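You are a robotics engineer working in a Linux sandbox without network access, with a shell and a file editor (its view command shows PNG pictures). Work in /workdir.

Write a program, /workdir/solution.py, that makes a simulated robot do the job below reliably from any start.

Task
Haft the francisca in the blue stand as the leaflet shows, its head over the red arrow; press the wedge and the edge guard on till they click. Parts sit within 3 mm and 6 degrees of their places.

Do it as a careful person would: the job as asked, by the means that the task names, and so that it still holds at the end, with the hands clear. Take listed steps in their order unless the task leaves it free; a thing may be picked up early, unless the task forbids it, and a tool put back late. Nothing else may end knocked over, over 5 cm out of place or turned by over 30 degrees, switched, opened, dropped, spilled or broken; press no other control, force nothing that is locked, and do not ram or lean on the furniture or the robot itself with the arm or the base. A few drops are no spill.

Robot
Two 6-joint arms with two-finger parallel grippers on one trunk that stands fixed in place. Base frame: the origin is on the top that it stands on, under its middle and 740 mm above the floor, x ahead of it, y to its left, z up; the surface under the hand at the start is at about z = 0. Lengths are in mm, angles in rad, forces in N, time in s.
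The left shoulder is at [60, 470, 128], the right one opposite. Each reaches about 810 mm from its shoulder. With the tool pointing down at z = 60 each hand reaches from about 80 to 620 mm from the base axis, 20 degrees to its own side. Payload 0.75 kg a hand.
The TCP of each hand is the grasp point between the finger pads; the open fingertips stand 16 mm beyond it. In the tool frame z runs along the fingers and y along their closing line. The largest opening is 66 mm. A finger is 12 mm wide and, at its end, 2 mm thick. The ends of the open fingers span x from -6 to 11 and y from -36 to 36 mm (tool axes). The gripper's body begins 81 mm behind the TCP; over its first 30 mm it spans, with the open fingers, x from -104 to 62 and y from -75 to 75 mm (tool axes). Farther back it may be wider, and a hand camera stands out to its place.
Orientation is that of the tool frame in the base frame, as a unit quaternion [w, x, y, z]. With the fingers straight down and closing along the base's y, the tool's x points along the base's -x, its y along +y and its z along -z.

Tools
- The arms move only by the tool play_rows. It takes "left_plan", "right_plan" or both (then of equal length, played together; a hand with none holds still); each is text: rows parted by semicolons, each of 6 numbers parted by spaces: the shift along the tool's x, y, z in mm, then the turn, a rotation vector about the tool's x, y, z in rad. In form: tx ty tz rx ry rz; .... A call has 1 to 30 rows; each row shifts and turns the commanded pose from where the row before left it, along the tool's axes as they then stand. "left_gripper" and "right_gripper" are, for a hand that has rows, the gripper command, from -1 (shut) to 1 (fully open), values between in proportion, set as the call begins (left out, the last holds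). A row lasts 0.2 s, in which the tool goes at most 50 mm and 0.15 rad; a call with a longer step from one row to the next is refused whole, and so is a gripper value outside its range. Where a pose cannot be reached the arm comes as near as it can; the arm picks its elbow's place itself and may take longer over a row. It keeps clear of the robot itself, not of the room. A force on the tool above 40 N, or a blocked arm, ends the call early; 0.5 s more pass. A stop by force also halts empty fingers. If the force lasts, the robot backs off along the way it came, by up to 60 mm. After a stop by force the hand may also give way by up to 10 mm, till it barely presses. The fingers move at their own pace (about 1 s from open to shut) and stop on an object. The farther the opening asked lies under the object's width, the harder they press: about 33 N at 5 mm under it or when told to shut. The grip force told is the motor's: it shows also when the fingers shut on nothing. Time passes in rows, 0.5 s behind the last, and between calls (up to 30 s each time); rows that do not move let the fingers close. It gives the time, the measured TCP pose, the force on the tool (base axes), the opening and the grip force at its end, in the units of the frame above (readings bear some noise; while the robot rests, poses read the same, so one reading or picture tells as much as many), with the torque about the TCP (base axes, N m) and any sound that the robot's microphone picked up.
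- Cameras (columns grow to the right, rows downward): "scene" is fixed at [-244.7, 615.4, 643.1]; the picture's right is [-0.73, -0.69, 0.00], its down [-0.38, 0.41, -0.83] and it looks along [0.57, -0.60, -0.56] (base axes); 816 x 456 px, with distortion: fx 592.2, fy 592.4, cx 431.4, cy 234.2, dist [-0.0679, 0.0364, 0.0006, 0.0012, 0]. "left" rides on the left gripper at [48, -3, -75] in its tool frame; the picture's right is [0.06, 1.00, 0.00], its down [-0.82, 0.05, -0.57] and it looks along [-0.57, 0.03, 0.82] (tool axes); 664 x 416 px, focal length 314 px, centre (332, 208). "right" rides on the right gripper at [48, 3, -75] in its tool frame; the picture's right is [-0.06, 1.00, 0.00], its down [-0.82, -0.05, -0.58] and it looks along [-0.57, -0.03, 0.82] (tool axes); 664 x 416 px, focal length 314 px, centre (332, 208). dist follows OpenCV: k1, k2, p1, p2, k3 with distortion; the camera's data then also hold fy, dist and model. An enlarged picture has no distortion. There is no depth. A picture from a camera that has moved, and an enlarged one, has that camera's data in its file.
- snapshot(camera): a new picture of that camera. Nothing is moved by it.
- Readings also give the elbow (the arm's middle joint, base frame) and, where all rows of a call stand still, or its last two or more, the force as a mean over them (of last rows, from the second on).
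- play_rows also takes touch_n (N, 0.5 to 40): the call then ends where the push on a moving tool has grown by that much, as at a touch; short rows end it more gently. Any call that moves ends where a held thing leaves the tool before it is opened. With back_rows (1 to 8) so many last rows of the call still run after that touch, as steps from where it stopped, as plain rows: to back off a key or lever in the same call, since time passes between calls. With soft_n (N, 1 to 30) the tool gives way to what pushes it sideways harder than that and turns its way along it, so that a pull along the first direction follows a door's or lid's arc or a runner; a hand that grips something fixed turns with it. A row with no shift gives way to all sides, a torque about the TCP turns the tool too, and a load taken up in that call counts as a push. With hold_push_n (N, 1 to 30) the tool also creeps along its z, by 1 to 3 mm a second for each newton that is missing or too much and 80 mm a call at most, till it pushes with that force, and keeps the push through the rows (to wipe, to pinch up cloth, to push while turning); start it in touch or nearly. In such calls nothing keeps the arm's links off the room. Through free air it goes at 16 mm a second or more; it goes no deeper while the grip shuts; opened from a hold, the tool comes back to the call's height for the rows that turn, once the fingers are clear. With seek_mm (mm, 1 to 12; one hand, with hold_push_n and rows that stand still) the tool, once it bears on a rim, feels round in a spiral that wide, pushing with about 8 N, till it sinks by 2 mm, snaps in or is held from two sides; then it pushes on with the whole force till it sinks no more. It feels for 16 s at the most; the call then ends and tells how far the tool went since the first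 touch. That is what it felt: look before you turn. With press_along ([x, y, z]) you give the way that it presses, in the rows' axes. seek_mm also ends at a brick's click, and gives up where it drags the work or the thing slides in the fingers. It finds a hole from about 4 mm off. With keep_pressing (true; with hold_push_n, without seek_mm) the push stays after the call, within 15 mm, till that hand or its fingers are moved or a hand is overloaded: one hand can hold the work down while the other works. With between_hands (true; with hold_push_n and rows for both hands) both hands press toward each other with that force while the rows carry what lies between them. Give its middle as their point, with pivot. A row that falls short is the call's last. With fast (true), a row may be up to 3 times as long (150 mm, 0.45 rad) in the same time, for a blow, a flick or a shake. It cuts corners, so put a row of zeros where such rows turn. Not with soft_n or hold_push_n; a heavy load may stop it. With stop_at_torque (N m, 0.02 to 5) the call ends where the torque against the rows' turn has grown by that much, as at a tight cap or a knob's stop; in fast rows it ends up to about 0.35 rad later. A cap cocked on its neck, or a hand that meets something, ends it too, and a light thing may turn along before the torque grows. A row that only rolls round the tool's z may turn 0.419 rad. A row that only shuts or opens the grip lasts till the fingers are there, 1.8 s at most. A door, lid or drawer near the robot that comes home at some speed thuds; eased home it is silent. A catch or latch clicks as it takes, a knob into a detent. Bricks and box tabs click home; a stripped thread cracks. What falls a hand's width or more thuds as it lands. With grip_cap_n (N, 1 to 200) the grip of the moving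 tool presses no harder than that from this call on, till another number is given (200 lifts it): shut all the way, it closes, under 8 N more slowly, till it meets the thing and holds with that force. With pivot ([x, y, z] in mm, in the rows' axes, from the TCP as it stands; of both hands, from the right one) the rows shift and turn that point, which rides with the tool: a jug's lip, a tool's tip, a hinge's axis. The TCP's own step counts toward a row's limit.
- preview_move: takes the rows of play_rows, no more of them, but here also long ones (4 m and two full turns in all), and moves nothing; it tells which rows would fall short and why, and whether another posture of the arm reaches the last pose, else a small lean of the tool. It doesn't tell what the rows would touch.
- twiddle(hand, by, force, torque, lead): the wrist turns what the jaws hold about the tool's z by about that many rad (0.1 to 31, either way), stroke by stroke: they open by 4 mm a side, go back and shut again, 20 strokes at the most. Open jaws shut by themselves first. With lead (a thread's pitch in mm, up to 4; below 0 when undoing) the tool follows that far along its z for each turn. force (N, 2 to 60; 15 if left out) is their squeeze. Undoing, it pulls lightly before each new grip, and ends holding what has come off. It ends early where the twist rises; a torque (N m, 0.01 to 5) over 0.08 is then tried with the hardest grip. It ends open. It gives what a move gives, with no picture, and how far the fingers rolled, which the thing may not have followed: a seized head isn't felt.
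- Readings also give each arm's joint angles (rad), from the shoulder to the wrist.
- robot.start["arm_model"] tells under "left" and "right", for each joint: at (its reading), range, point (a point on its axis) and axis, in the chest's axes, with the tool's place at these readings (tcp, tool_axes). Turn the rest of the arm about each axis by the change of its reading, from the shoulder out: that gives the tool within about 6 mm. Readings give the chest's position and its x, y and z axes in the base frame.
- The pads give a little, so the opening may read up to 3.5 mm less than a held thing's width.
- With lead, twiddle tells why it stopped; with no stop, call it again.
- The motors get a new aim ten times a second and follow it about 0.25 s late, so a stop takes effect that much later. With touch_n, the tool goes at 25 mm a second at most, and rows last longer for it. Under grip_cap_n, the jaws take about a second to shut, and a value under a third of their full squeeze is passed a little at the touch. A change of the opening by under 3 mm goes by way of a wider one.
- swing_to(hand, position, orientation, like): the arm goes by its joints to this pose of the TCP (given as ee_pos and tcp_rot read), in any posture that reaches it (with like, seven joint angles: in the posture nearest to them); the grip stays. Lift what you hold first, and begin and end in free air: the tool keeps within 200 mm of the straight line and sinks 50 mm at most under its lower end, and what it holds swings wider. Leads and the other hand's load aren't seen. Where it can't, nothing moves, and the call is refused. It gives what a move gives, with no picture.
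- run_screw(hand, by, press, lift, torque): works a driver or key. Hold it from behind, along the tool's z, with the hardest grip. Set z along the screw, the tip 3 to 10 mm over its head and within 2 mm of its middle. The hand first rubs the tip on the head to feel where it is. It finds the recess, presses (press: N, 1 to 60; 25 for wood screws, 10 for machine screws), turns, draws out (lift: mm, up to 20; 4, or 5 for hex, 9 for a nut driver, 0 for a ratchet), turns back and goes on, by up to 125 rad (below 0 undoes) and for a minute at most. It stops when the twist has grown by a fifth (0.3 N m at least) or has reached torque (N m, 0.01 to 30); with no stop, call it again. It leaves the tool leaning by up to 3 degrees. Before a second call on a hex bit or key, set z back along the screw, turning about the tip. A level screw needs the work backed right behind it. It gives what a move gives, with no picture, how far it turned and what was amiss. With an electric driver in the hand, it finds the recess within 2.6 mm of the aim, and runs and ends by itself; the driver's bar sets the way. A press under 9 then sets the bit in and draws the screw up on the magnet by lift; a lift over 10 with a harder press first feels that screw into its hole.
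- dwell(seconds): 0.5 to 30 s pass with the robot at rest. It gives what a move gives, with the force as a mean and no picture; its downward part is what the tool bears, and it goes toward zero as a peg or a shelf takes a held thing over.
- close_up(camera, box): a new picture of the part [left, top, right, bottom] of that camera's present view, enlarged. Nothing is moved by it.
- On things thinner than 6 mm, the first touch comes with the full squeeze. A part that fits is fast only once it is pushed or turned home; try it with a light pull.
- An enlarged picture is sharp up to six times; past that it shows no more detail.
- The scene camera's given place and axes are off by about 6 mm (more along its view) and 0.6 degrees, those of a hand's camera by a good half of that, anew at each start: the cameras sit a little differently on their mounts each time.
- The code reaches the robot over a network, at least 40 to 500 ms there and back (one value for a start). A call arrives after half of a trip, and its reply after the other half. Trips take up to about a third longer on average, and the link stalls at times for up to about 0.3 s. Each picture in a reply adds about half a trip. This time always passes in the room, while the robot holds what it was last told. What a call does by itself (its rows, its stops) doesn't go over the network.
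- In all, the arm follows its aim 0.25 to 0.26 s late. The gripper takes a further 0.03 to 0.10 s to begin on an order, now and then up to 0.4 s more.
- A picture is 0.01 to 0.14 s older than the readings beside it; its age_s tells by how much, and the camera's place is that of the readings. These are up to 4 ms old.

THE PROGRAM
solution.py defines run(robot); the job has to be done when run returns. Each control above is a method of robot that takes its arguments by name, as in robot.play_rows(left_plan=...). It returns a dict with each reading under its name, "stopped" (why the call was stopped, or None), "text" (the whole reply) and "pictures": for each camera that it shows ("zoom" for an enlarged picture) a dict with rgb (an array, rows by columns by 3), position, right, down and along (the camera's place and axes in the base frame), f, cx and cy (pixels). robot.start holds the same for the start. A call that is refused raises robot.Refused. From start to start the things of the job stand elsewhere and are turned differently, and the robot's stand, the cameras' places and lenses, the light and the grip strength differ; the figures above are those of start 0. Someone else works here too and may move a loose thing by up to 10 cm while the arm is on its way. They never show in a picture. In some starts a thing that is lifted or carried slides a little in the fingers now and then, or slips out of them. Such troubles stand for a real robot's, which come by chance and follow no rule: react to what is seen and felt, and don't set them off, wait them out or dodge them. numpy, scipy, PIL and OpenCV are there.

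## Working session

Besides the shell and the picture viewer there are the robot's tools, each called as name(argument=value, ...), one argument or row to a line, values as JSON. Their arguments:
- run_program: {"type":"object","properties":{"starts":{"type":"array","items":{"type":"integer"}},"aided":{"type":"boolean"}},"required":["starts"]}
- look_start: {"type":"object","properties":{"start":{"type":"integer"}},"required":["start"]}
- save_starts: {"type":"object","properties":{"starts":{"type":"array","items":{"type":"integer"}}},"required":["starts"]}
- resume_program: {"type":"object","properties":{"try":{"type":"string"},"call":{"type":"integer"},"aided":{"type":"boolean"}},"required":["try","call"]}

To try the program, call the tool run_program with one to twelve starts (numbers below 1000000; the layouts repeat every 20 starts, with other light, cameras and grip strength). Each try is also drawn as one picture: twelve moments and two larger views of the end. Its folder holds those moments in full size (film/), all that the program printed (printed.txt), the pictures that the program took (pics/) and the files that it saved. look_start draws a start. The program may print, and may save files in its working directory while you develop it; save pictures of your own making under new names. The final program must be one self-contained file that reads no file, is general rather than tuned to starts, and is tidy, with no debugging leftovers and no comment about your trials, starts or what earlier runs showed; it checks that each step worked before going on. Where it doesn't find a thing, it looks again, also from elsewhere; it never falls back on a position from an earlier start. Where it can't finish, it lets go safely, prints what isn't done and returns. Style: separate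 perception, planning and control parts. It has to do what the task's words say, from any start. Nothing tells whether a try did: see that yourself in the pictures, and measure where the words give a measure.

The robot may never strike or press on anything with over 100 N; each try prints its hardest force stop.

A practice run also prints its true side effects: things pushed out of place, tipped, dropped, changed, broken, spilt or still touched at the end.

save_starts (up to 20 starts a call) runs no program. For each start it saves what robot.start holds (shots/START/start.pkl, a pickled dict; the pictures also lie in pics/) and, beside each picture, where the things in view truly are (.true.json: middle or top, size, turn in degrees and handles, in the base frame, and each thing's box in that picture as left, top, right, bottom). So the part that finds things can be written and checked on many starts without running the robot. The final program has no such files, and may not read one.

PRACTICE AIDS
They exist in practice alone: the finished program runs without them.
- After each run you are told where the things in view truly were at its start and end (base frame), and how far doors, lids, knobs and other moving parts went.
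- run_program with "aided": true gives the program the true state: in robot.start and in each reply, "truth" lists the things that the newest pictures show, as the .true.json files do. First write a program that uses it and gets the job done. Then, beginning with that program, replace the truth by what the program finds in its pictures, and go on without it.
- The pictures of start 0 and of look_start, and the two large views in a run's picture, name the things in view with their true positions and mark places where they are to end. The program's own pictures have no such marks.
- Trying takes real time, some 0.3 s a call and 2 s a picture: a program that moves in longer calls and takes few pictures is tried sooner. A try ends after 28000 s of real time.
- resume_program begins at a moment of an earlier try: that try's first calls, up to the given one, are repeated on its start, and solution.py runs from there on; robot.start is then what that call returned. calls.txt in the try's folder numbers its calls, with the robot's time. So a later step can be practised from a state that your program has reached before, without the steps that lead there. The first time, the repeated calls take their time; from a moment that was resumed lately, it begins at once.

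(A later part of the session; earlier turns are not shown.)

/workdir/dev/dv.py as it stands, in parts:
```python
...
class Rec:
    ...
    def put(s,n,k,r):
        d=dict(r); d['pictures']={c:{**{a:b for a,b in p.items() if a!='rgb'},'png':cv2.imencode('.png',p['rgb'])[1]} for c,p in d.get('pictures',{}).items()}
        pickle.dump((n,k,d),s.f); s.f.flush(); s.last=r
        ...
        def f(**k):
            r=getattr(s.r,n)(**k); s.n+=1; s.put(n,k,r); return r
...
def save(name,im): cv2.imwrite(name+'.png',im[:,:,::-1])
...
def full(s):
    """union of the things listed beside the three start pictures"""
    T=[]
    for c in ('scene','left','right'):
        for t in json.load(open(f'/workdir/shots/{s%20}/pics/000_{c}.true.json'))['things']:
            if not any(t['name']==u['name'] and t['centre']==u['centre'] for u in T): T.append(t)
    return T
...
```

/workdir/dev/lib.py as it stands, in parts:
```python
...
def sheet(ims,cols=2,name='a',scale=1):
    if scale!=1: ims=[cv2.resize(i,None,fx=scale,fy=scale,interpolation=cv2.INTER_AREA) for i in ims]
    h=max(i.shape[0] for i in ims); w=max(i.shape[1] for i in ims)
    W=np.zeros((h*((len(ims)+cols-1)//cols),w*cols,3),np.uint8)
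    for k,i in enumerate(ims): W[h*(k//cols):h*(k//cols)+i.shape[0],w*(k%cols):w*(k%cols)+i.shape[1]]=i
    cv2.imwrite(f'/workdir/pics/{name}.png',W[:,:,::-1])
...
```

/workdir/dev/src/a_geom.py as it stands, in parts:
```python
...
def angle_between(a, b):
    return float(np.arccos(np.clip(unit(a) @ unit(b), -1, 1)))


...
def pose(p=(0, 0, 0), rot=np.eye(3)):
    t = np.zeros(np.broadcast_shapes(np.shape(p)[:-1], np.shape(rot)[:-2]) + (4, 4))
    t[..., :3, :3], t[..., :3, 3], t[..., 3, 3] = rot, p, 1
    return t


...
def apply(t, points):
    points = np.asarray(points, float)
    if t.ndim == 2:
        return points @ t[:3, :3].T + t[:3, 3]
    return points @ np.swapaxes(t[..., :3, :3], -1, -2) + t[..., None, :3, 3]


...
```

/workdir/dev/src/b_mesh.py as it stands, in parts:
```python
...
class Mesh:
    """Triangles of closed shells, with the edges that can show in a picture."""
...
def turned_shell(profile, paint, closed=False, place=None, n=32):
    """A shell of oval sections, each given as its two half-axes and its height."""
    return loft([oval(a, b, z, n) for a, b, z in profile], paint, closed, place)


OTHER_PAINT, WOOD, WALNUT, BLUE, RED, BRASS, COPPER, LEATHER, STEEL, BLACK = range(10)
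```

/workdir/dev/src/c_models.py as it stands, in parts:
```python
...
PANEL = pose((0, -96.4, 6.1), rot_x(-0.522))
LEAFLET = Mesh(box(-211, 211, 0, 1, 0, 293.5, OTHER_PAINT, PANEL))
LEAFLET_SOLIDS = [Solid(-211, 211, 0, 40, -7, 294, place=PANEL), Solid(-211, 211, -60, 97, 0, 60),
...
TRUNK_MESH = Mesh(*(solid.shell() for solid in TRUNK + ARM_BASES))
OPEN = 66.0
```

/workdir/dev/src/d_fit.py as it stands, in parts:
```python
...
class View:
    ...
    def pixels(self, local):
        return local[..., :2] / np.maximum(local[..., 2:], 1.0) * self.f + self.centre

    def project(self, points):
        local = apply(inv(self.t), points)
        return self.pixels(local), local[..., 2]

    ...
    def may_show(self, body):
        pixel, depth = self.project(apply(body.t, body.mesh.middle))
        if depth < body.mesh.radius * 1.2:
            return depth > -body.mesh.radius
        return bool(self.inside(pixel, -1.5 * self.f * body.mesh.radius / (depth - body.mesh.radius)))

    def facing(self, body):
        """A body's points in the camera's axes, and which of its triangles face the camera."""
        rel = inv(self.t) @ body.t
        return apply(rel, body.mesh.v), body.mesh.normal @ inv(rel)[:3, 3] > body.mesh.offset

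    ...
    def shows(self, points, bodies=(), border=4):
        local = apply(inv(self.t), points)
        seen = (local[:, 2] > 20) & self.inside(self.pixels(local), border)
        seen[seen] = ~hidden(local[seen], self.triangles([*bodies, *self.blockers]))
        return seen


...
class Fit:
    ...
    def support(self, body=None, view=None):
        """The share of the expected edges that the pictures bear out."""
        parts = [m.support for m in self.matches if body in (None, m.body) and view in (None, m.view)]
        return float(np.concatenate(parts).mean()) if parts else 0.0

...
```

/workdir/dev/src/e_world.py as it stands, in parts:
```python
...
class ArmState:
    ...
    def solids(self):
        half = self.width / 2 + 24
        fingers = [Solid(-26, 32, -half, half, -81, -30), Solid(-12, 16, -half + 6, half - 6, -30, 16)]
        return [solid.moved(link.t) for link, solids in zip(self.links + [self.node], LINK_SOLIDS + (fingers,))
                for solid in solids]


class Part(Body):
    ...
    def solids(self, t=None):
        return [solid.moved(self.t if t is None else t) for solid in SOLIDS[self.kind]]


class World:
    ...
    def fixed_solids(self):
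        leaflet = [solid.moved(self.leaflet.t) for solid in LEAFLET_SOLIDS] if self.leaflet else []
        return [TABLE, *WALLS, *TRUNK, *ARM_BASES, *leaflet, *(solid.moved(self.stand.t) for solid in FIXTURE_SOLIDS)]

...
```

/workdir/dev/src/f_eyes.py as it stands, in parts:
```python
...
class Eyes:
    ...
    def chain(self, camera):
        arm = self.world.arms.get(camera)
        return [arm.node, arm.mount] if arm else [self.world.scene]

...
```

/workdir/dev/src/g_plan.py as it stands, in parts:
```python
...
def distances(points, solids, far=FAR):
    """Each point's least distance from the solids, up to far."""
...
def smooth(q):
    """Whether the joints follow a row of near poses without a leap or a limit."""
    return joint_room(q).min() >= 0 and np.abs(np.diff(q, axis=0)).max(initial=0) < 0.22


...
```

run_program(
  starts=[20,21,22,23,24,25,26,27,28,29],
  aided=true,
)

```text
start 20: the program ran to its end; ended at 76 s after 49 calls; force stops 0; side effects: none; picture: runs/027_start20/film.png
truly, at the start (base frame, mm): short hickory haft middle [195.0, -46.0, 25.0], turned 0.0 degrees; leather grip middle [171.0, 244.0, 18.0], turned 95.0 degrees; brass grip ring middle [422.0, 296.0, 7.0], turned 140.0 degrees; copper collar middle [270.0, -18.0, 22.0], turned 14.0 degrees; blunt francisca head middle [350.0, -324.0, 73.0], turned 91.0 degrees; walnut wedge middle [264.0, -275.0, 32.0], turned -90.0 degrees; red leather edge guard middle [249.0, -484.0, 14.0], turned -28.0 degrees; leaflet middle [564.0, 240.0, 133.0], turned -90.0 degrees
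truly, at the end (base frame, mm): short hickory haft middle [195.0, -46.0, 25.0], turned 0.0 degrees; brass grip ring middle [507.0, -17.0, 7.0], turned -117.0 degrees; leather grip middle [171.0, 244.0, 18.0], turned 95.0 degrees; copper collar middle [270.0, -18.0, 22.0], turned 14.0 degrees; blunt francisca head middle [350.0, -324.0, 73.0], turned 91.0 degrees; walnut wedge middle [264.0, -275.0, 32.0], turned -90.0 degrees; red leather edge guard middle [249.0, -484.0, 14.0], turned -28.0 degrees; leaflet middle [564.0, 240.0, 133.0], turned -90.0 degrees
left 112 [0, 3, 3, 1, 3, 0, 0, 1] err [2.32 2.65 1.16 1.26 4.94 1.26 1.27 0.66 1.54 1.5  0.56 2.48]

start 21: the program ran to its end; ended at 86 s after 51 calls; force stops 0; side effects: none; picture: runs/027_start21/film.png
truly, at the start (base frame, mm): short hickory haft middle [245.0, 4.0, 25.0], turned 0.0 degrees; brass grip ring middle [486.0, 27.0, 7.0], turned 13.0 degrees; leather grip middle [311.0, 241.0, 55.0], turned -40.0 degrees; brass grip ring middle [473.0, 345.0, 7.0], turned 144.0 degrees; copper collar middle [417.0, 129.0, 14.0], turned 43.0 degrees; blunt francisca head middle [400.0, -274.0, 73.0], turned 91.0 degrees; walnut wedge middle [315.0, -225.0, 32.0], turned -90.0 degrees; red leather edge guard middle [442.0, -46.0, 19.0], turned -24.0 degrees; leaflet middle [614.0, 290.0, 133.0], turned -90.0 degrees
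truly, at the end (base frame, mm): short hickory haft middle [245.0, 4.0, 25.0], turned 0.0 degrees; leather grip middle [311.0, 241.0, 55.0], turned -40.0 degrees; brass grip ring middle [473.0, 345.0, 7.0], turned 144.0 degrees; blunt francisca head middle [400.0, -274.0, 73.0], turned 91.0 degrees; walnut wedge middle [315.0, -225.0, 32.0], turned -90.0 degrees; red leather edge guard middle [442.0, -46.0, 19.0], turned -24.0 degrees
skip
r 0 0.75 80 [ 1.7  0.2 -0.  -0.  -0.2 -0.1]
left 107 [0, 3, 3, 3, 3, 0, 0, 3] err [1.41 1.02 1.44 1.05 3.43 1.7  1.82 0.67 1.54 0.98 0.51]

start 22: the program ran to its end; ended at 73 s after 50 calls; force stops 0; side effects: none; picture: runs/027_start22/film.png
truly, at the start (base frame, mm): short hickory haft middle [195.0, 54.0, 25.0], turned 0.0 degrees; brass grip ring middle [213.0, 253.0, 7.0], turned 121.0 degrees; leather grip middle [319.0, 168.0, 19.0], turned -33.0 degrees; brass grip ring middle [254.0, 89.0, 12.0], turned -11.0 degrees; copper collar middle [267.0, 36.0, 22.0], turned 34.0 degrees; blunt francisca head middle [350.0, -224.0, 73.0], turned 91.0 degrees; walnut wedge middle [265.0, -175.0, 32.0], turned -90.0 degrees; red leather edge guard middle [147.0, -265.0, 14.0], turned 86.0 degrees; leaflet middle [517.0, 294.0, 133.0], turned -93.0 degrees
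truly, at the end (base frame, mm): short hickory haft middle [195.0, 54.0, 25.0], turned 0.0 degrees; brass grip ring middle [213.0, 253.0, 7.0], turned 121.0 degrees; leather grip middle [319.0, 168.0, 19.0], turned -33.0 degrees; brass grip ring middle [254.0, 89.0, 12.0], turned -11.0 degrees; copper collar middle [267.0, 36.0, 22.0], turned 34.0 degrees; blunt francisca head middle [350.0, -224.0, 73.0], turned 91.0 degrees; walnut wedge middle [265.0, -175.0, 32.0], turned -90.0 degrees; red leather edge guard middle [147.0, -265.0, 14.0], turned 86.0 degrees; leaflet middle [517.0, 294.0, 133.0], turned -93.0 degrees
l 1 0.52 625 [ 0.6 -2.5  0.9 -0.6 -0.1  0.4]
l 1 0.53 603 [ 1.2  1.3 -2.3 -0.4 -0.1 -0.1]
skip
left 125 [0, 3, 3, 3, 3, 0, 0, 2] err [2.86 0.73 1.98 0.69 3.37 1.68 0.94 1.55 1.38 1.78 0.82]

start 23: the program ran to its end; ended at 81 s after 49 calls; force stops 0; side effects: none; picture: runs/027_start23/film.png
truly, at the start (base frame, mm): short hickory haft middle [145.0, -46.0, 25.0], turned 0.0 degrees; brass grip ring middle [404.0, -132.0, 7.0], turned -31.0 degrees; leather grip middle [355.0, -48.0, 45.0], turned 3.0 degrees; brass grip ring middle [123.0, 197.0, 7.0], turned 158.0 degrees; copper collar middle [58.0, 182.0, 14.0], turned 43.0 degrees; blunt francisca head middle [300.0, -324.0, 73.0], turned 91.0 degrees; walnut wedge middle [214.0, -275.0, 32.0], turned -90.0 degrees; red leather edge guard middle [97.0, -302.0, 14.0], turned -6.0 degrees; leaflet middle [469.0, 259.0, 133.0], turned -87.0 degrees
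truly, at the end (base frame, mm): short hickory haft middle [145.0, -46.0, 25.0], turned 0.0 degrees; brass grip ring middle [404.0, -132.0, 7.0], turned -31.0 degrees; leather grip middle [355.0, -48.0, 45.0], turned 3.0 degrees; brass grip ring middle [123.0, 197.0, 7.0], turned 158.0 degrees; copper collar middle [58.0, 182.0, 14.0], turned 43.0 degrees; blunt francisca head middle [300.0, -324.0, 73.0], turned 91.0 degrees; walnut wedge middle [214.0, -275.0, 32.0], turned -90.0 degrees; red leather edge guard middle [97.0, -302.0, 14.0], turned -6.0 degrees; leaflet middle [469.0, 259.0, 133.0], turned -87.0 degrees
left 138 [0, 3, 3, 3, 1, 0, 0, 1] err [1.98 0.64 1.57 1.06 2.81 1.96 2.   1.27 1.87 1.63 3.28 2.51]

start 24: the program ran to its end; ended at 74 s after 52 calls; force stops 0; side effects: none; picture: runs/027_start24/film.png
truly, at the start (base frame, mm): short hickory haft middle [145.0, 4.0, 25.0], turned 0.0 degrees; brass grip ring middle [367.0, -36.0, 7.0], turned -82.0 degrees; leather grip middle [448.0, 18.0, 45.0], turned -118.0 degrees; brass grip ring middle [353.0, 249.0, 14.0], turned -84.0 degrees; copper collar middle [356.0, -93.0, 14.0], turned 52.0 degrees; blunt francisca head middle [300.0, -274.0, 73.0], turned 91.0 degrees; walnut wedge middle [214.0, -225.0, 32.0], turned -90.0 degrees; leaflet middle [490.0, 281.0, 133.0], turned -90.0 degrees
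truly, at the end (base frame, mm): short hickory haft middle [145.0, 4.0, 25.0], turned 0.0 degrees; brass grip ring middle [367.0, -36.0, 7.0], turned -82.0 degrees; leather grip middle [448.0, 18.0, 45.0], turned -118.0 degrees; brass grip ring middle [353.0, 249.0, 14.0], turned -84.0 degrees; copper collar middle [356.0, -93.0, 14.0], turned 52.0 degrees; blunt francisca head middle [300.0, -274.0, 73.0], turned 91.0 degrees; walnut wedge middle [214.0, -225.0, 32.0], turned -90.0 degrees; red leather edge guard middle [240.0, -391.0, 22.0], turned 68.0 degrees; leaflet middle [490.0, 281.0, 133.0], turned -90.0 degrees
left 126 [0, 3, 3, 3, 3, 0, 0, 2] err [1.25 1.44 1.08 0.81 0.65 1.1  0.89 2.04 0.59 2.02 3.34 0.65]

start 25: the program ran to its end; ended at 82 s after 47 calls; force stops 0; side effects: none; picture: runs/027_start25/film.png
truly, at the start (base frame, mm): short hickory haft middle [245.0, 4.0, 25.0], turned 0.0 degrees; brass grip ring middle [220.0, 201.0, 7.0], turned 168.0 degrees; leather grip middle [518.0, 18.0, 45.0], turned -123.0 degrees; brass grip ring middle [462.0, 155.0, 7.0], turned -82.0 degrees; copper collar middle [366.0, 436.0, 14.0], turned 147.0 degrees; blunt francisca head middle [400.0, -274.0, 73.0], turned 91.0 degrees; walnut wedge middle [314.0, -225.0, 32.0], turned -90.0 degrees; red leather edge guard middle [233.0, -374.0, 14.0], turned 90.0 degrees; leaflet middle [595.0, 277.0, 133.0], turned -90.0 degrees
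truly, at the end (base frame, mm): short hickory haft middle [245.0, 4.0, 25.0], turned 0.0 degrees; brass grip ring middle [220.0, 201.0, 7.0], turned 168.0 degrees; leather grip middle [518.0, 18.0, 45.0], turned -123.0 degrees; brass grip ring middle [462.0, 155.0, 7.0], turned -82.0 degrees; copper collar middle [366.0, 436.0, 14.0], turned 147.0 degrees; blunt francisca head middle [400.0, -274.0, 73.0], turned 91.0 degrees; walnut wedge middle [314.0, -225.0, 32.0], turned -90.0 degrees; red leather edge guard middle [233.0, -374.0, 14.0], turned 90.0 degrees
l 1 0.53 562 [-0.7 -1.  -0.9  0.1 -0.   0.2]
skip
left 108 [0, 3, 3, 3, 1, 0, 0, 1] err [3.22 0.44 0.68 0.31 3.11 1.   0.48 0.41 0.82 2.51 0.99]

start 26: the program ran to its end; ended at 74 s after 53 calls; force stops 0; side effects: none; picture: runs/027_start26/film.png
truly, at the start (base frame, mm): short hickory haft middle [195.0, -46.0, 25.0], turned 0.0 degrees; brass grip ring middle [322.0, -76.0, 15.0], turned 121.0 degrees; leather grip middle [428.0, 16.0, 15.0], turned 99.0 degrees; brass grip ring middle [268.0, 78.0, 7.0], turned 1.0 degrees; blunt francisca head middle [350.0, -324.0, 73.0], turned 91.0 degrees; walnut wedge middle [264.0, -275.0, 32.0], turned -90.0 degrees; red leather edge guard middle [483.0, -117.0, 14.0], turned -74.0 degrees; leaflet middle [545.0, 307.0, 133.0], turned -95.0 degrees
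truly, at the end (base frame, mm): short hickory haft middle [195.0, -46.0, 25.0], turned 0.0 degrees; brass grip ring middle [322.0, -76.0, 15.0], turned 121.0 degrees; leather grip middle [428.0, 16.0, 15.0], turned 99.0 degrees; brass grip ring middle [268.0, 78.0, 7.0], turned 1.0 degrees; copper collar middle [63.0, 89.0, 14.0], turned 4.0 degrees; blunt francisca head middle [350.0, -324.0, 73.0], turned 91.0 degrees; walnut wedge middle [264.0, -275.0, 32.0], turned -90.0 degrees; red leather edge guard middle [483.0, -117.0, 14.0], turned -74.0 degrees; leaflet middle [545.0, 307.0, 133.0], turned -95.0 degrees
l 1 0.54 642 [-0.1 -0.9  0.7 -0.4  0.1  0.3]
left 113 [0, 3, 3, 3, 3, 0, 0, 3] err [1.02 1.54 1.58 0.85 2.69 0.72 2.23 0.19 2.12 1.96 1.57 1.54]

start 27: the program ran to its end; ended at 90 s after 49 calls; force stops 0; side effects: none; picture: runs/027_start27/film.png
truly, at the start (base frame, mm): short hickory haft middle [95.0, -46.0, 25.0], turned 0.0 degrees; brass grip ring middle [88.0, 324.0, 7.0], turned -33.0 degrees; leather grip middle [63.0, 252.0, 45.0], turned -164.0 degrees; brass grip ring middle [213.0, 202.0, 17.0], turned 115.0 degrees; copper collar middle [238.0, -89.0, 22.0], turned 146.0 degrees; blunt francisca head middle [250.0, -324.0, 73.0], turned 91.0 degrees; walnut wedge middle [164.0, -275.0, 32.0], turned -90.0 degrees; red leather edge guard middle [204.0, -207.0, 14.0], turned 6.0 degrees; leaflet middle [410.0, 190.0, 133.0], turned -97.0 degrees
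truly, at the end (base frame, mm): short hickory haft middle [95.0, -46.0, 25.0], turned 0.0 degrees; brass grip ring middle [88.0, 324.0, 7.0], turned -33.0 degrees; leather grip middle [63.0, 252.0, 45.0], turned -164.0 degrees; brass grip ring middle [213.0, 202.0, 17.0], turned 115.0 degrees; copper collar middle [238.0, -89.0, 22.0], turned 146.0 degrees; blunt francisca head middle [250.0, -324.0, 73.0], turned 91.0 degrees; walnut wedge middle [164.0, -275.0, 32.0], turned -90.0 degrees; red leather edge guard middle [204.0, -207.0, 14.0], turned 6.0 degrees; leaflet middle [410.0, 190.0, 133.0], turned -97.0 degrees
l 0 0.0 0 [-0.4 -0.3  0.2 -0.1 -0.   0.1]
r 0 0.0 0 [ 0.2 -0.1  0.4  0.   0.1  0. ]
left 155 [0, 1, 3, 1, 3, 0, 0, 3] err [1.23 1.08 1.63 1.54 1.97 1.27 1.82 0.37 1.75 2.56 1.69 2.05]

start 28: the program ran to its end; ended at 86 s after 50 calls; force stops 0; side effects: none; picture: runs/027_start28/film.png
truly, at the start (base frame, mm): short hickory haft middle [95.0, -46.0, 25.0], turned 0.0 degrees; brass grip ring middle [323.0, 224.0, 7.0], turned 153.0 degrees; leather grip middle [318.0, 12.0, 45.0], turned -129.0 degrees; brass grip ring middle [87.0, 236.0, 7.0], turned -142.0 degrees; copper collar middle [155.0, 359.0, 14.0], turned -13.0 degrees; blunt francisca head middle [250.0, -324.0, 73.0], turned 91.0 degrees; walnut wedge middle [165.0, -275.0, 32.0], turned -90.0 degrees; red leather edge guard middle [338.0, -93.0, 14.0], turned 105.0 degrees; leaflet middle [464.0, 240.0, 133.0], turned -90.0 degrees
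truly, at the end (base frame, mm): short hickory haft middle [95.0, -46.0, 25.0], turned 0.0 degrees; brass grip ring middle [323.0, 224.0, 7.0], turned 153.0 degrees; leather grip middle [318.0, 12.0, 45.0], turned -129.0 degrees; brass grip ring middle [87.0, 236.0, 7.0], turned -142.0 degrees; copper collar middle [155.0, 359.0, 14.0], turned -13.0 degrees; blunt francisca head middle [250.0, -324.0, 73.0], turned 91.0 degrees; walnut wedge middle [165.0, -275.0, 32.0], turned -90.0 degrees; red leather edge guard middle [338.0, -93.0, 14.0], turned 105.0 degrees; leaflet middle [464.0, 240.0, 133.0], turned -90.0 degrees
l 0 0.0 0 [ 0.   0.5 -0.2 -0.1 -0.   0.1]
left 118 [0, 3, 2, 3, 1, 0, 0, 3] err [3.22 2.58 1.26 1.64 1.59 1.68 1.77 2.01 1.94 3.05 0.65 1.64]

start 29: the program ran to its end; ended at 72 s after 52 calls; force stops 0; side effects: none; picture: runs/027_start29/film.png
truly, at the start (base frame, mm): short hickory haft middle [145.0, 4.0, 25.0], turned 0.0 degrees; brass grip ring middle [368.0, 162.0, 7.0], turned 30.0 degrees; leather grip middle [37.0, 220.0, 45.0], turned -42.0 degrees; brass grip ring middle [263.0, -36.0, 15.0], turned 12.0 degrees; copper collar middle [205.0, 140.0, 14.0], turned 179.0 degrees; blunt francisca head middle [300.0, -274.0, 73.0], turned 91.0 degrees; walnut wedge middle [215.0, -225.0, 32.0], turned -90.0 degrees; red leather edge guard middle [156.0, -341.0, 21.0], turned -127.0 degrees; leaflet middle [514.0, 290.0, 133.0], turned -90.0 degrees
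truly, at the end (base frame, mm): short hickory haft middle [145.0, 4.0, 25.0], turned 0.0 degrees; brass grip ring middle [368.0, 162.0, 7.0], turned 30.0 degrees; leather grip middle [37.0, 220.0, 45.0], turned -42.0 degrees; brass grip ring middle [263.0, -36.0, 15.0], turned 12.0 degrees; copper collar middle [205.0, 140.0, 14.0], turned 179.0 degrees; blunt francisca head middle [300.0, -274.0, 73.0], turned 91.0 degrees; walnut wedge middle [215.0, -225.0, 32.0], turned -90.0 degrees; red leather edge guard middle [156.0, -341.0, 21.0], turned -127.0 degrees; leaflet middle [514.0, 290.0, 133.0], turned -90.0 degrees
left 115 [0, 3, 3, 2, 3, 0, 0, 3] err [1.93 0.14 1.05 0.75 1.4  1.35 1.31 1.02 1.   1.19 2.18 3.11]
```

```bash
cd /workdir/dev; cat >> dv.py <<'E'
def loadviews(run):
    w,out,T=pickle.load(open(f'/workdir/runs/{run}/views.pkl','rb'))
    for t,v in out: v.smooth=cv2.GaussianBlur(v.rgb.astype(np.float32),(0,0),0.8)
    return w,out,T
E
cat > t19.py <<'E'
from dv import *
for s in (20,21,27):
    w,out,T=loadviews(f'027_start{s}')
    grid=np.array([(x,y,0.) for x in range(0,600,20) for y in range(-500,500,20)]); grid=grid[distances(grid+[0,0,1],w.solids()[1:-0 or None][0:0]+w.fixed_solids()[1:])>15]
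    for (c,i),v in out:
        if i is not None: continue
        ok=v.shows(grid,w.fixtures+w.parts); px=np.rint(v.project(grid[ok])[0]).astype(int); col=v.smooth[px[:,1],px[:,0]]
        L=np.log(col+2); f=np.c_[L[:,0]-L[:,1],L[:,2]-L[:,1],L[:,1]]
        print(s,c,ok.sum(),np.median(col,0).round(),np.median(f,0),(np.percentile(f,84,0)-np.percentile(f,16,0))/2)
ims=[]
for s in (20,22,24,27,29):
    w,out,T=loadviews(f'027_start{s}'); Z_=[v for (c,i),v in out if i is not None]; ims+=[v.rgb for v in Z_[:12:2]][:6]
sheet(ims,6,'a',.48)
E
python t19.py
```

```text
20 scene 668 [152. 120.  81.] [ 0.24 -0.38  4.8 ] [0.02 0.03 0.15]
20 scene 723 [153. 120.  81.] [ 0.24 -0.39  4.8 ] [0.02 0.02 0.13]
20 left 379 [171. 119.  74.] [ 0.35 -0.48  4.8 ] [0.02 0.03 0.1 ]
20 left 245 [183. 129.  79.] [ 0.35 -0.47  4.87] [0.02 0.03 0.09]
20 left 364 [179. 125.  78.] [ 0.35 -0.47  4.85] [0.02 0.03 0.13]
20 left 281 [174. 122.  75.] [ 0.35 -0.48  4.82] [0.02 0.03 0.11]
20 right 312 [154. 118.  77.] [ 0.26 -0.41  4.79] [0.02 0.03 0.14]
20 right 194 [150. 115.  75.] [ 0.26 -0.42  4.76] [0.02 0.03 0.11]
20 right 396 [164. 128.  86.] [ 0.25 -0.39  4.87] [0.02 0.03 0.16]
20 right 314 [157. 121.  81.] [ 0.26 -0.41  4.81] [0.02 0.03 0.17]
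20 left 425 [185. 131.  81.] [ 0.34 -0.47  4.89] [0.02 0.03 0.1 ]
20 left 294 [176. 124.  76.] [ 0.35 -0.48  4.84] [0.02 0.03 0.12]
20 right 114 [147. 112.  73.] [ 0.27 -0.42  4.73] [0.02 0.03 0.11]
20 right 168 [138. 105.  70.] [ 0.27 -0.41  4.68] [0.02 0.03 0.09]
21 scene 650 [157. 129.  91.] [ 0.19 -0.34  4.87] [0.02 0.03 0.15]
21 scene 670 [158. 129.  92.] [ 0.2  -0.34  4.88] [0.02 0.02 0.13]
21 left 342 [136. 111.  80.] [ 0.2  -0.33  4.72] [0.02 0.03 0.11]
21 left 189 [132. 108.  78.] [ 0.2  -0.33  4.7 ] [0.02 0.03 0.09]
21 left 444 [144. 118.  84.] [ 0.2  -0.33  4.79] [0.02 0.03 0.12]
21 left 259 [161. 132.  95.] [ 0.19 -0.33  4.9 ] [0.02 0.03 0.09]
21 right 165 [144. 119.  84.] [ 0.18 -0.35  4.8 ] [0.01 0.03 0.08]
21 right 322 [145. 121.  86.] [ 0.17 -0.33  4.81] [0.02 0.03 0.07]
21 right 273 [138. 115.  82.] [ 0.18 -0.34  4.76] [0.02 0.02 0.11]
21 left 388 [145. 119.  85.] [ 0.19 -0.33  4.8 ] [0.02 0.03 0.09]
21 left 258 [140. 115.  82.] [ 0.2  -0.34  4.76] [0.02 0.02 0.1 ]
21 right 212 [135. 111.  78.] [ 0.19 -0.35  4.73] [0.01 0.02 0.11]
21 right 254 [160. 134.  95.] [ 0.17 -0.34  4.92] [0.02 0.02 0.06]
27 scene 578 [174. 144. 104.] [ 0.19 -0.31  4.98] [0.02 0.03 0.13]
27 scene 560 [180. 150. 109.] [ 0.18 -0.31  5.02] [0.02 0.03 0.1 ]
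27 left 403 [150. 127.  95.] [ 0.16 -0.29  4.86] [0.01 0.02 0.1 ]
27 left 390 [141. 120.  90.] [ 0.15 -0.29  4.81] [0.01 0.03 0.11]
27 left 234 [166. 141. 106.] [ 0.15 -0.28  4.96] [0.01 0.03 0.13]
27 left 172 [157. 133.  98.] [ 0.15 -0.29  4.91] [0.01 0.03 0.12]
27 right 203 [207. 172. 128.] [ 0.18 -0.29  5.16] [0.01 0.03 0.1 ]
27 right 204 [190. 159. 118.] [ 0.18 -0.3   5.08] [0.01 0.03 0.17]
27 right 256 [202. 169. 127.] [ 0.18 -0.27  5.14] [0.01 0.03 0.17]
27 right 281 [174. 145. 108.] [ 0.18 -0.3   4.99] [0.02 0.03 0.14]
27 left 236 [160. 137. 101.] [ 0.15 -0.28  4.93] [0.01 0.03 0.12]
27 left 2 [104.  89.  70.] [ 0.16 -0.24  4.51] [0.01 0.   0.01]
27 right 471 [174. 145. 107.] [ 0.18 -0.29  4.99] [0.01 0.03 0.13]
27 right 154 [174. 145. 107.] [ 0.19 -0.29  4.99] [0.01 0.03 0.11]
```

View /workdir/pics/a.png

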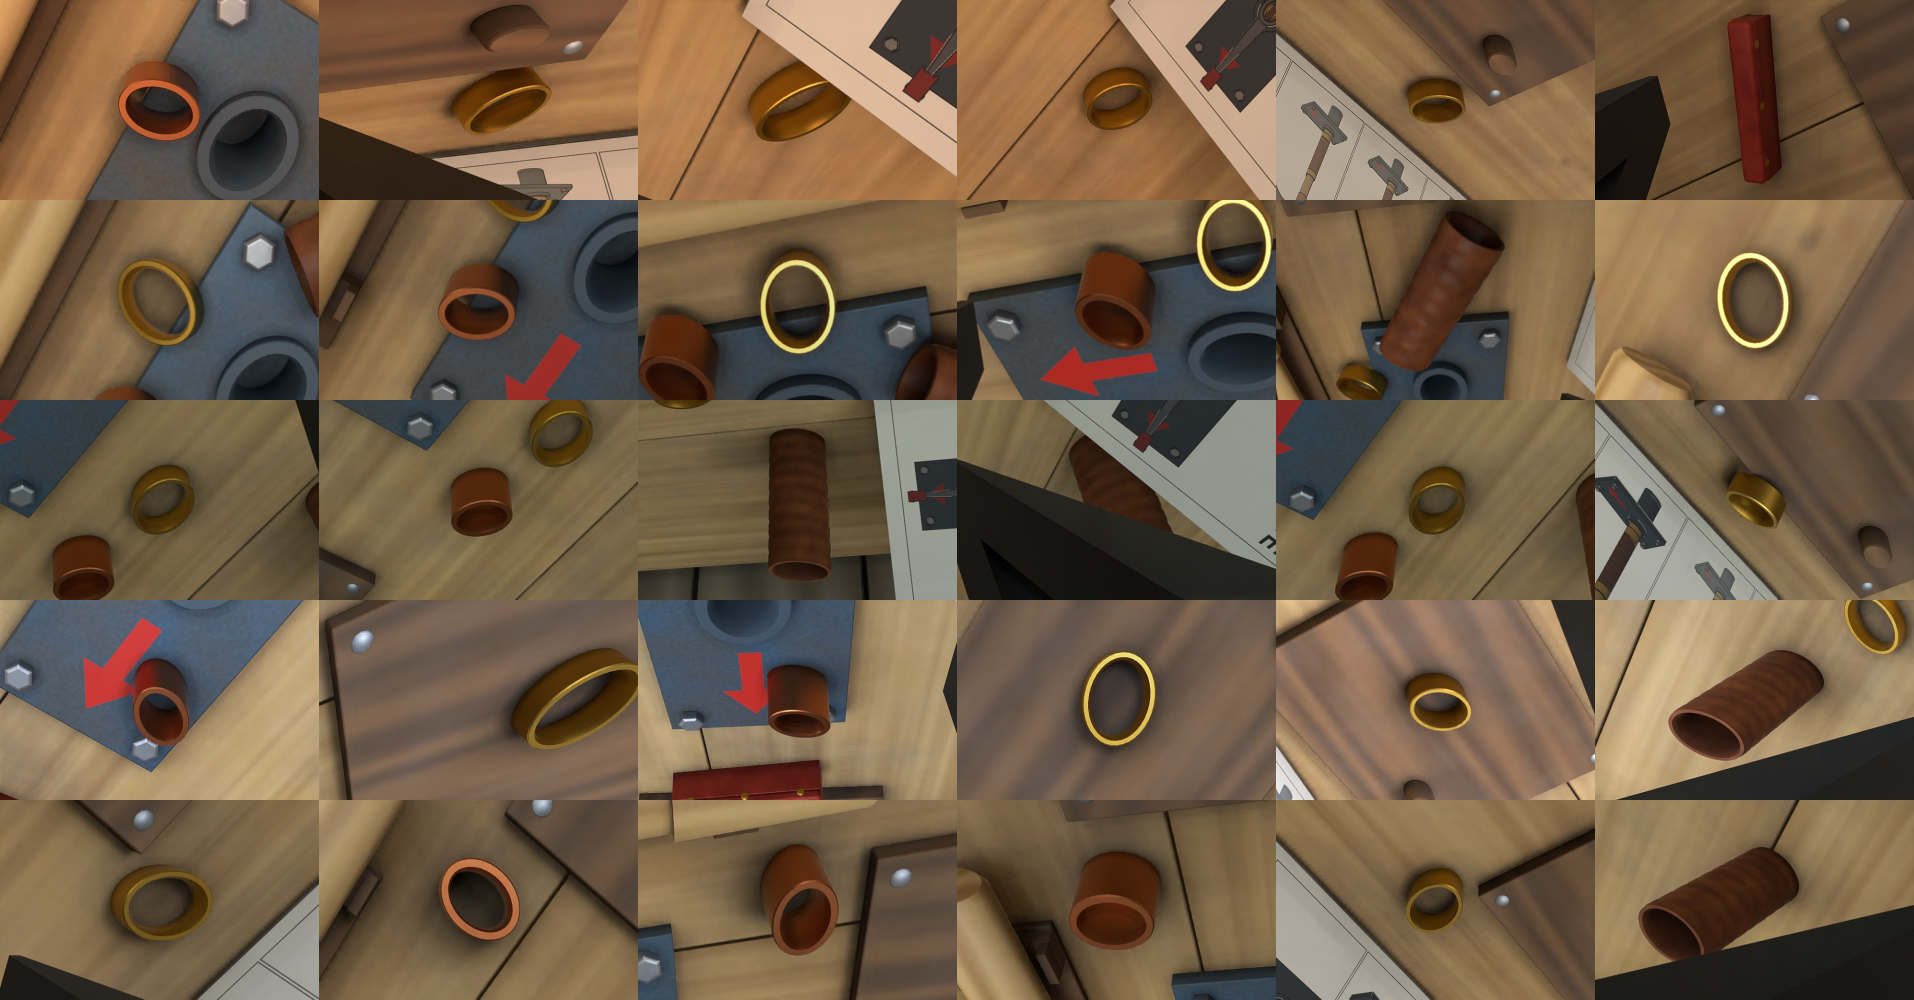

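```bash
cd /workdir/dev; cat > t20.py <<'E'
from dv import *
def labels(v,bodies):
    lab=np.full(v.rgb.shape[:2],255,np.uint8); items=[]
    for b,l in bodies:
        if not v.may_show(b): continue
        loc,fr=v.facing(b); tri=loc[b.mesh.f[fr]]; pa=b.mesh.paint[fr]; ok=(tri[:,:,2]>5).all(1)
        dz=np.linalg.norm(apply(b.t,b.mesh.middle)-v.t[:3,3])+(1000 if b in FIX else 0)
        for t,p in zip(tri[ok],pa[ok]): items.append((dz if b not in FIX else 5000-apply(v.t,t)[:,2].min(),v.pixels(t),p if l is None else l))
    for d,px,p in sorted(items,key=lambda x:-x[0]): cv2.fillConvexPoly(lab,np.rint(np.clip(px,-9000,9000)*8).astype(np.int32),int(p),8,3)
    return lab
def feat(v): L=np.log(v.smooth+4); return np.stack([L[...,0]-L[...,1],L[...,2]-L[...,1],L[...,1]],-1)
D=[]
for s in range(20,30):
    w,out,T=loadviews(f'027_start{s}'); FIX=w.fixtures
    good=[]
    for i,p in enumerate(w.parts):
        V=[v for (c,k),v in out if k==i] or [v for (c,k),v in out if k is None and c!='scene' and v.shows(p.t[None,:3,3],border=30)[0]][:3]
        if not V: continue
        N=[v.chain[0] for v in V]; t0=p.t; tilt=angle_between(t0[:3,2],Z); best=None
        for a in ([0] if tilt<.04 else np.arange(0,360,30)*DEG):
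          for roll in ([0] if tilt<.04 else (0,np.pi/2)):
            for n in N: n.t=n.prior
            p.put(t0@pose(rot=rot_x(-tilt)@rot_z(a)@rot_x(tilt)@rot_z(roll-a)) if p.kind not in PLACES else t0,mm=2,deg=6); f=Fit(V,[p],N+[p.node],(5,2.5,1.2),count=150)
            if best is None or f.support(p)>best[0]: best=(f.support(p),p.t,[n.t for n in N])
        p.put(best[1]); good.append(round(best[0],2))
        if best[0]<.5 and p.kind not in PLACES: continue
        if p.kind not in PLACES:
          for v,t in zip(V,best[2]): v.fitted=getattr(v,'fitted',{}); v.fitted[i]=t
    for (c,k),v in out: v.chain[0].t=v.chain[0].prior
    print(s,good)
    grid=np.array([(x,y,0.) for x in range(0,600,9) for y in range(-500,500,9)]); grid=grid[distances(grid+[0,0,1],w.solids()[1:][:-1 or None] if 0 else w.fixed_solids()[1:]+[x for p in w.parts for x in p.solids()])>6]
    tab={}
    for (c,k),v in out:
        if k is None:
            ok=v.shows(grid,w.fixtures+w.parts); px=np.rint(v.project(grid[ok])[0]).astype(int); v.tf=feat(v)[px[:,1],px[:,0]]; tab.setdefault(c,[]).append(v.tf)
    tab={c:np.median(np.vstack(x),0) for c,x in tab.items()}; rng=np.random.default_rng(0)
    for (c,k),v in out:
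        if c=='scene' and k is None: continue
        F=feat(v)-tab[c]
        if k is None and len(v.tf)>50: D.append((s,20,(v.tf-tab[c])[rng.integers(len(v.tf),size=400)]))
        if k is not None:
            if k not in getattr(v,'fitted',{}): continue
            v.chain[0].t=v.fitted[k]
        lab=labels(v,[(b,None) for b in w.fixtures]+[(p,11 if p.kind=='guard' else None) for p in w.parts]+[(w.leaflet,12)]+[(b,BLACK) for b in v.blockers if b.mesh is not LEAFLET and len(b.mesh.v)!=8 or b.mesh in FINGER_TIPS or (len(b.mesh.v)==8 and b.mesh.radius<50)])
        v.chain[0].t=v.chain[0].prior
        want=[WOOD,WALNUT,BLUE,RED,STEEL,12,BLACK] if k is None else [11 if w.parts[k].kind=='guard' else w.parts[k].mesh.paint[0]]
        for l in want:
            m=cv2.erode((lab==l).astype(np.uint8),np.ones((5,5) if l not in(12,BLACK) else (15,15)))>0
            if m.sum()>30: x=F[m]; D.append((s,l,x[rng.integers(len(x),size=300)]))
    pickle.dump([p.t for p in w.parts],open(f'../runs/027_start{s}/fitted.pkl','wb'))
pickle.dump(D,open('colours.pkl','wb'))
E
time python t20.py; cat > t21.py <<'E'
from dv import *
D=pickle.load(open('colours.pkl','rb')); names={20:'table',WOOD:'wood',WALNUT:'walnut',BLUE:'blue',RED:'arrow',STEEL:'steel',12:'paper',BLACK:'black',11:'guard',BRASS:'brass',COPPER:'copper',LEATHER:'leather'}
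col={20:(200,200,120),WOOD:(255,255,200),WALNUT:(140,100,160),BLUE:(60,100,255),RED:(255,120,200),STEEL:(150,150,150),12:(255,255,255),BLACK:(0,200,200),11:(255,0,0),BRASS:(255,230,0),COPPER:(255,140,0),LEATHER:(0,220,0)}
im=np.zeros((800,1900,3),np.uint8); rng=np.random.default_rng(0); pts=[]
for l in names:
    x=np.vstack([d[2] for d in D if d[1]==l]); print(names[l],len(x),np.median(x,0),(np.percentile(x,84,0)-np.percentile(x,16,0))/2)
    pts+=[(l,p) for p in x[rng.integers(len(x),size=2500)]]
for k in rng.permutation(len(pts)):
    l,(u,v,L)=pts[k]
    for ox,a,b in ((0,(u+.7)*300,(1-v)*280),(640,(u+.7)*300,(1.2-L)*190),(1270,(v+1.7)*230,(1.2-L)*190)): cv2.circle(im,(int(ox+a),int(b)),1,col[l],-1)
save('/workdir/pics/a',im)
E
python t21.py
```

```text
20 [0.73, 0.51, 0.48, 0.61, 0.62, 0.57, 0.51, 0.52]
21 [0.77, 0.6, 0.52, 0.66, 0.69, 0.63, 0.6, 0.54]
22 [0.64, 0.5, 0.54, 0.64, 0.62, 0.52, 0.52, 0.44]
23 [0.7, 0.4, 0.52, 0.79, 0.65, 0.56, 0.57, 0.69]
24 [0.72, 0.62, 0.5, 0.65, 0.58, 0.62, 0.6, 0.54]
25 [0.66, 0.41, 0.56, 0.71, 0.72, 0.55, 0.6, 0.54]
26 [0.68, 0.46, 0.48, 0.59, 0.69, 0.52, 0.47, 0.46]
27 [0.71, 0.51, 0.53, 0.75, 0.7, 0.6, 0.62, 0.67]
28 [0.75, 0.5, 0.51, 0.66, 0.67, 0.6, 0.61, 0.53]
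29 [0.68, 0.55, 0.52, 0.76, 0.63, 0.56, 0.55, 0.57]
table 46400 [-0. -0.  0.] [0.02 0.03 0.13]
wood 26700 [ 0.   -0.03  0.17] [0.04 0.07 0.19]
walnut 34200 [ 0.04  0.11 -0.46] [0.02 0.04 0.21]
blue 29100 [-0.32  0.45 -0.43] [0.05 0.04 0.19]
arrow 24900 [ 1.01  0.25 -0.85] [0.2  0.06 0.24]
steel 30000 [-0.21  0.38 -0.36] [0.06 0.05 0.56]
paper 26100 [-0.17  0.29  0.37] [0.01 0.01 0.3 ]
black 35100 [-0.09  0.21 -1.51] [0.07 0.12 0.61]
guard 5100 [ 0.88  0.05 -1.33] [0.16 0.15 0.44]
brass 10800 [ 0.23 -0.98 -0.77] [0.11 0.41 0.35]
copper 7200 [ 0.52 -0.4  -1.09] [0.15 0.28 0.44]
leather 7500 [ 0.39 -0.18 -1.2 ] [0.06 0.12 0.42]
real	0m40.620s
user	0m45.297s
sys	0m0.848s
```

View /workdir/pics/a.png

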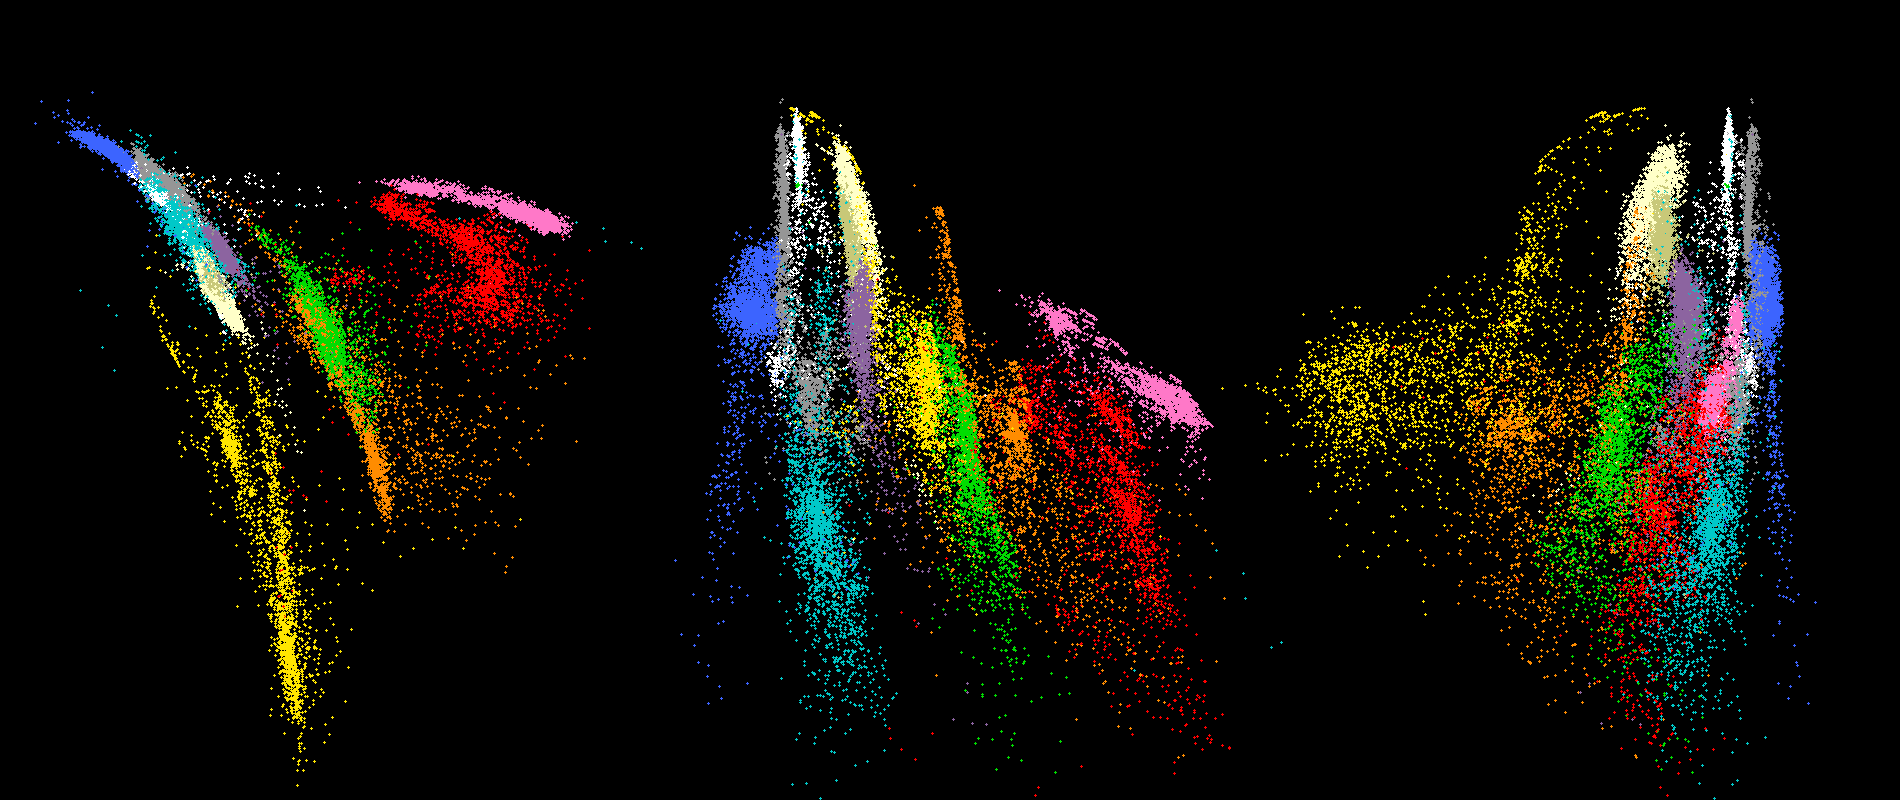

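```bash
cd /workdir/dev; python - <<'E'
p='/workdir/dev/src/b_mesh.py'; s=open(p).read()
s=s.replace("OTHER_PAINT, WOOD, WALNUT, BLUE, RED, BRASS, COPPER, LEATHER, STEEL, BLACK = range(10)","WOOD, WALNUT, BLUE, PAPER, STEEL, BLACK, BRASS, RUST, RED = range(9)")
open(p,'w').write(s)
p='/workdir/dev/src/c_models.py'; s=open(p).read()
s=s.replace("LEATHER","RUST").replace("COPPER","RUST").replace("OTHER_PAINT","PAPER")
s=s.replace("OPEN = 66.0","TRUNK_FOOT = Mesh(turned_shell([(42, 42, 0), (42, 42, 35)], STEEL))\nOPEN = 66.0")
open(p,'w').write(s)
E
cat > src/d_paint.py <<'E'


# ======================================================================================
# Perception: telling the materials by their colour
# ======================================================================================

# A colour is log(red / green), log(blue / green) and log(green), each less that of the table.
# A paint covers a stretch of the first two, with a width, and a range of the third.
SHADES = [(WOOD, (-0.02, 0.04), (0.08, -0.14), 0.03, (-1.0, 1.0)),
          (WALNUT, (0.01, 0.17), (0.09, 0.04), 0.03, (-1.6, -0.15)),
          (BLUE, (-0.45, 0.53), (-0.27, 0.42), 0.035, (-1.5, 0.1)),
          (PAPER, (-0.18, 0.30), (-0.16, 0.28), 0.025, (0.1, 1.2)),
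          (STEEL, (-0.24, 0.44), (-0.14, 0.30), 0.03, (-1.0, 1.0)),
          (BLACK, (-0.20, 0.38), (0.02, -0.02), 0.05, (-4.0, -1.1)),
          (BRASS, (0.08, -0.42), (0.30, -1.50), 0.08, (-1.8, 0.3)),
          (BRASS, (-0.20, -0.08), (0.06, -0.50), 0.05, (0.0, 1.2)),
          (RUST, (0.24, 0.06), (0.60, -0.80), 0.055, (-2.5, 0.4)),
          (RUST, (0.58, -0.35), (0.85, -0.65), 0.09, (-2.8, -1.0)),
          (RED, (0.58, 0.28), (1.15, 0.18), 0.08, (-2.0, 0.0)),
          (RED, (0.72, 0.05), (1.02, -0.08), 0.10, (-2.8, -0.8))]


def colours(rgb):
    red, green, blue = np.moveaxis(np.log(rgb + np.float32(4)), -1, 0)
    return np.stack([red - green, blue - green, green], -1)


def paint_chances(rgb, table):
    """For each paint and pixel, the chance that the pixel shows that paint."""
    u, v, light = np.moveaxis(colours(rgb) - np.float32(table), -1, 0)
    noise = (1.2 / (rgb[..., 1] + 4)) ** 2
    like = np.zeros((RED + 1, *u.shape), np.float32)
    for paint, (u0, v0), (u1, v1), width, (low, high) in SHADES:
        du, dv = u1 - u0, v1 - v0
        along = np.clip(((u - u0) * du + (v - v0) * dv) / (du * du + dv * dv), 0, 1)
        miss = ((u - u0 - along * du) ** 2 + (v - v0 - along * dv) ** 2) / (width ** 2 + noise)
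        miss += ((light - np.clip(light, low, high)) / 0.2) ** 2
        like[paint] = np.maximum(like[paint], (1 + miss / 6) ** -4)
    return like / (like.sum(0) + 0.002)
E
cat > t22.py <<'E'
from dv import *
COL=np.array([(200,180,120),(110,70,130),(40,80,255),(255,255,255),(140,140,140),(0,0,0),(255,255,0),(0,220,0),(255,0,0)],np.float32)
def tables(w,out):
    grid=np.array([(x,y,0.) for x in range(0,500,20) for y in range(-400,400,20)]); tab={}
    for (c,k),v in out:
        if k is None:
            ok=v.shows(grid); px=np.rint(v.project(grid[ok])[0]).astype(int); tab.setdefault(c,[]).append(colours(v.smooth[px[:,1],px[:,0]]))
    return {c:np.median(np.vstack(x),0) for c,x in tab.items()}
if __name__=='__main__':
  ims=[]
  for s,ks in ((22,(1,2,3)),(24,(1,2,4)),(27,(2,3,5)),(29,(2,4,6))):
    w,out,T=loadviews(f'027_start{s}'); tab=tables(w,out)
    for k in ks:
        (c,i),v=out[k]; t0=time.time(); p=paint_chances(v.smooth,tab[c]); dt=time.time()-t0; ims+=[v.rgb[:416,:664],np.einsum('khw,kc->hwc',p,COL).astype(np.uint8)[:416,:664]]
  print(dt); sheet(ims,6,'a',.49)
E
python t22.py
```

```text
0.11971068382263184
```

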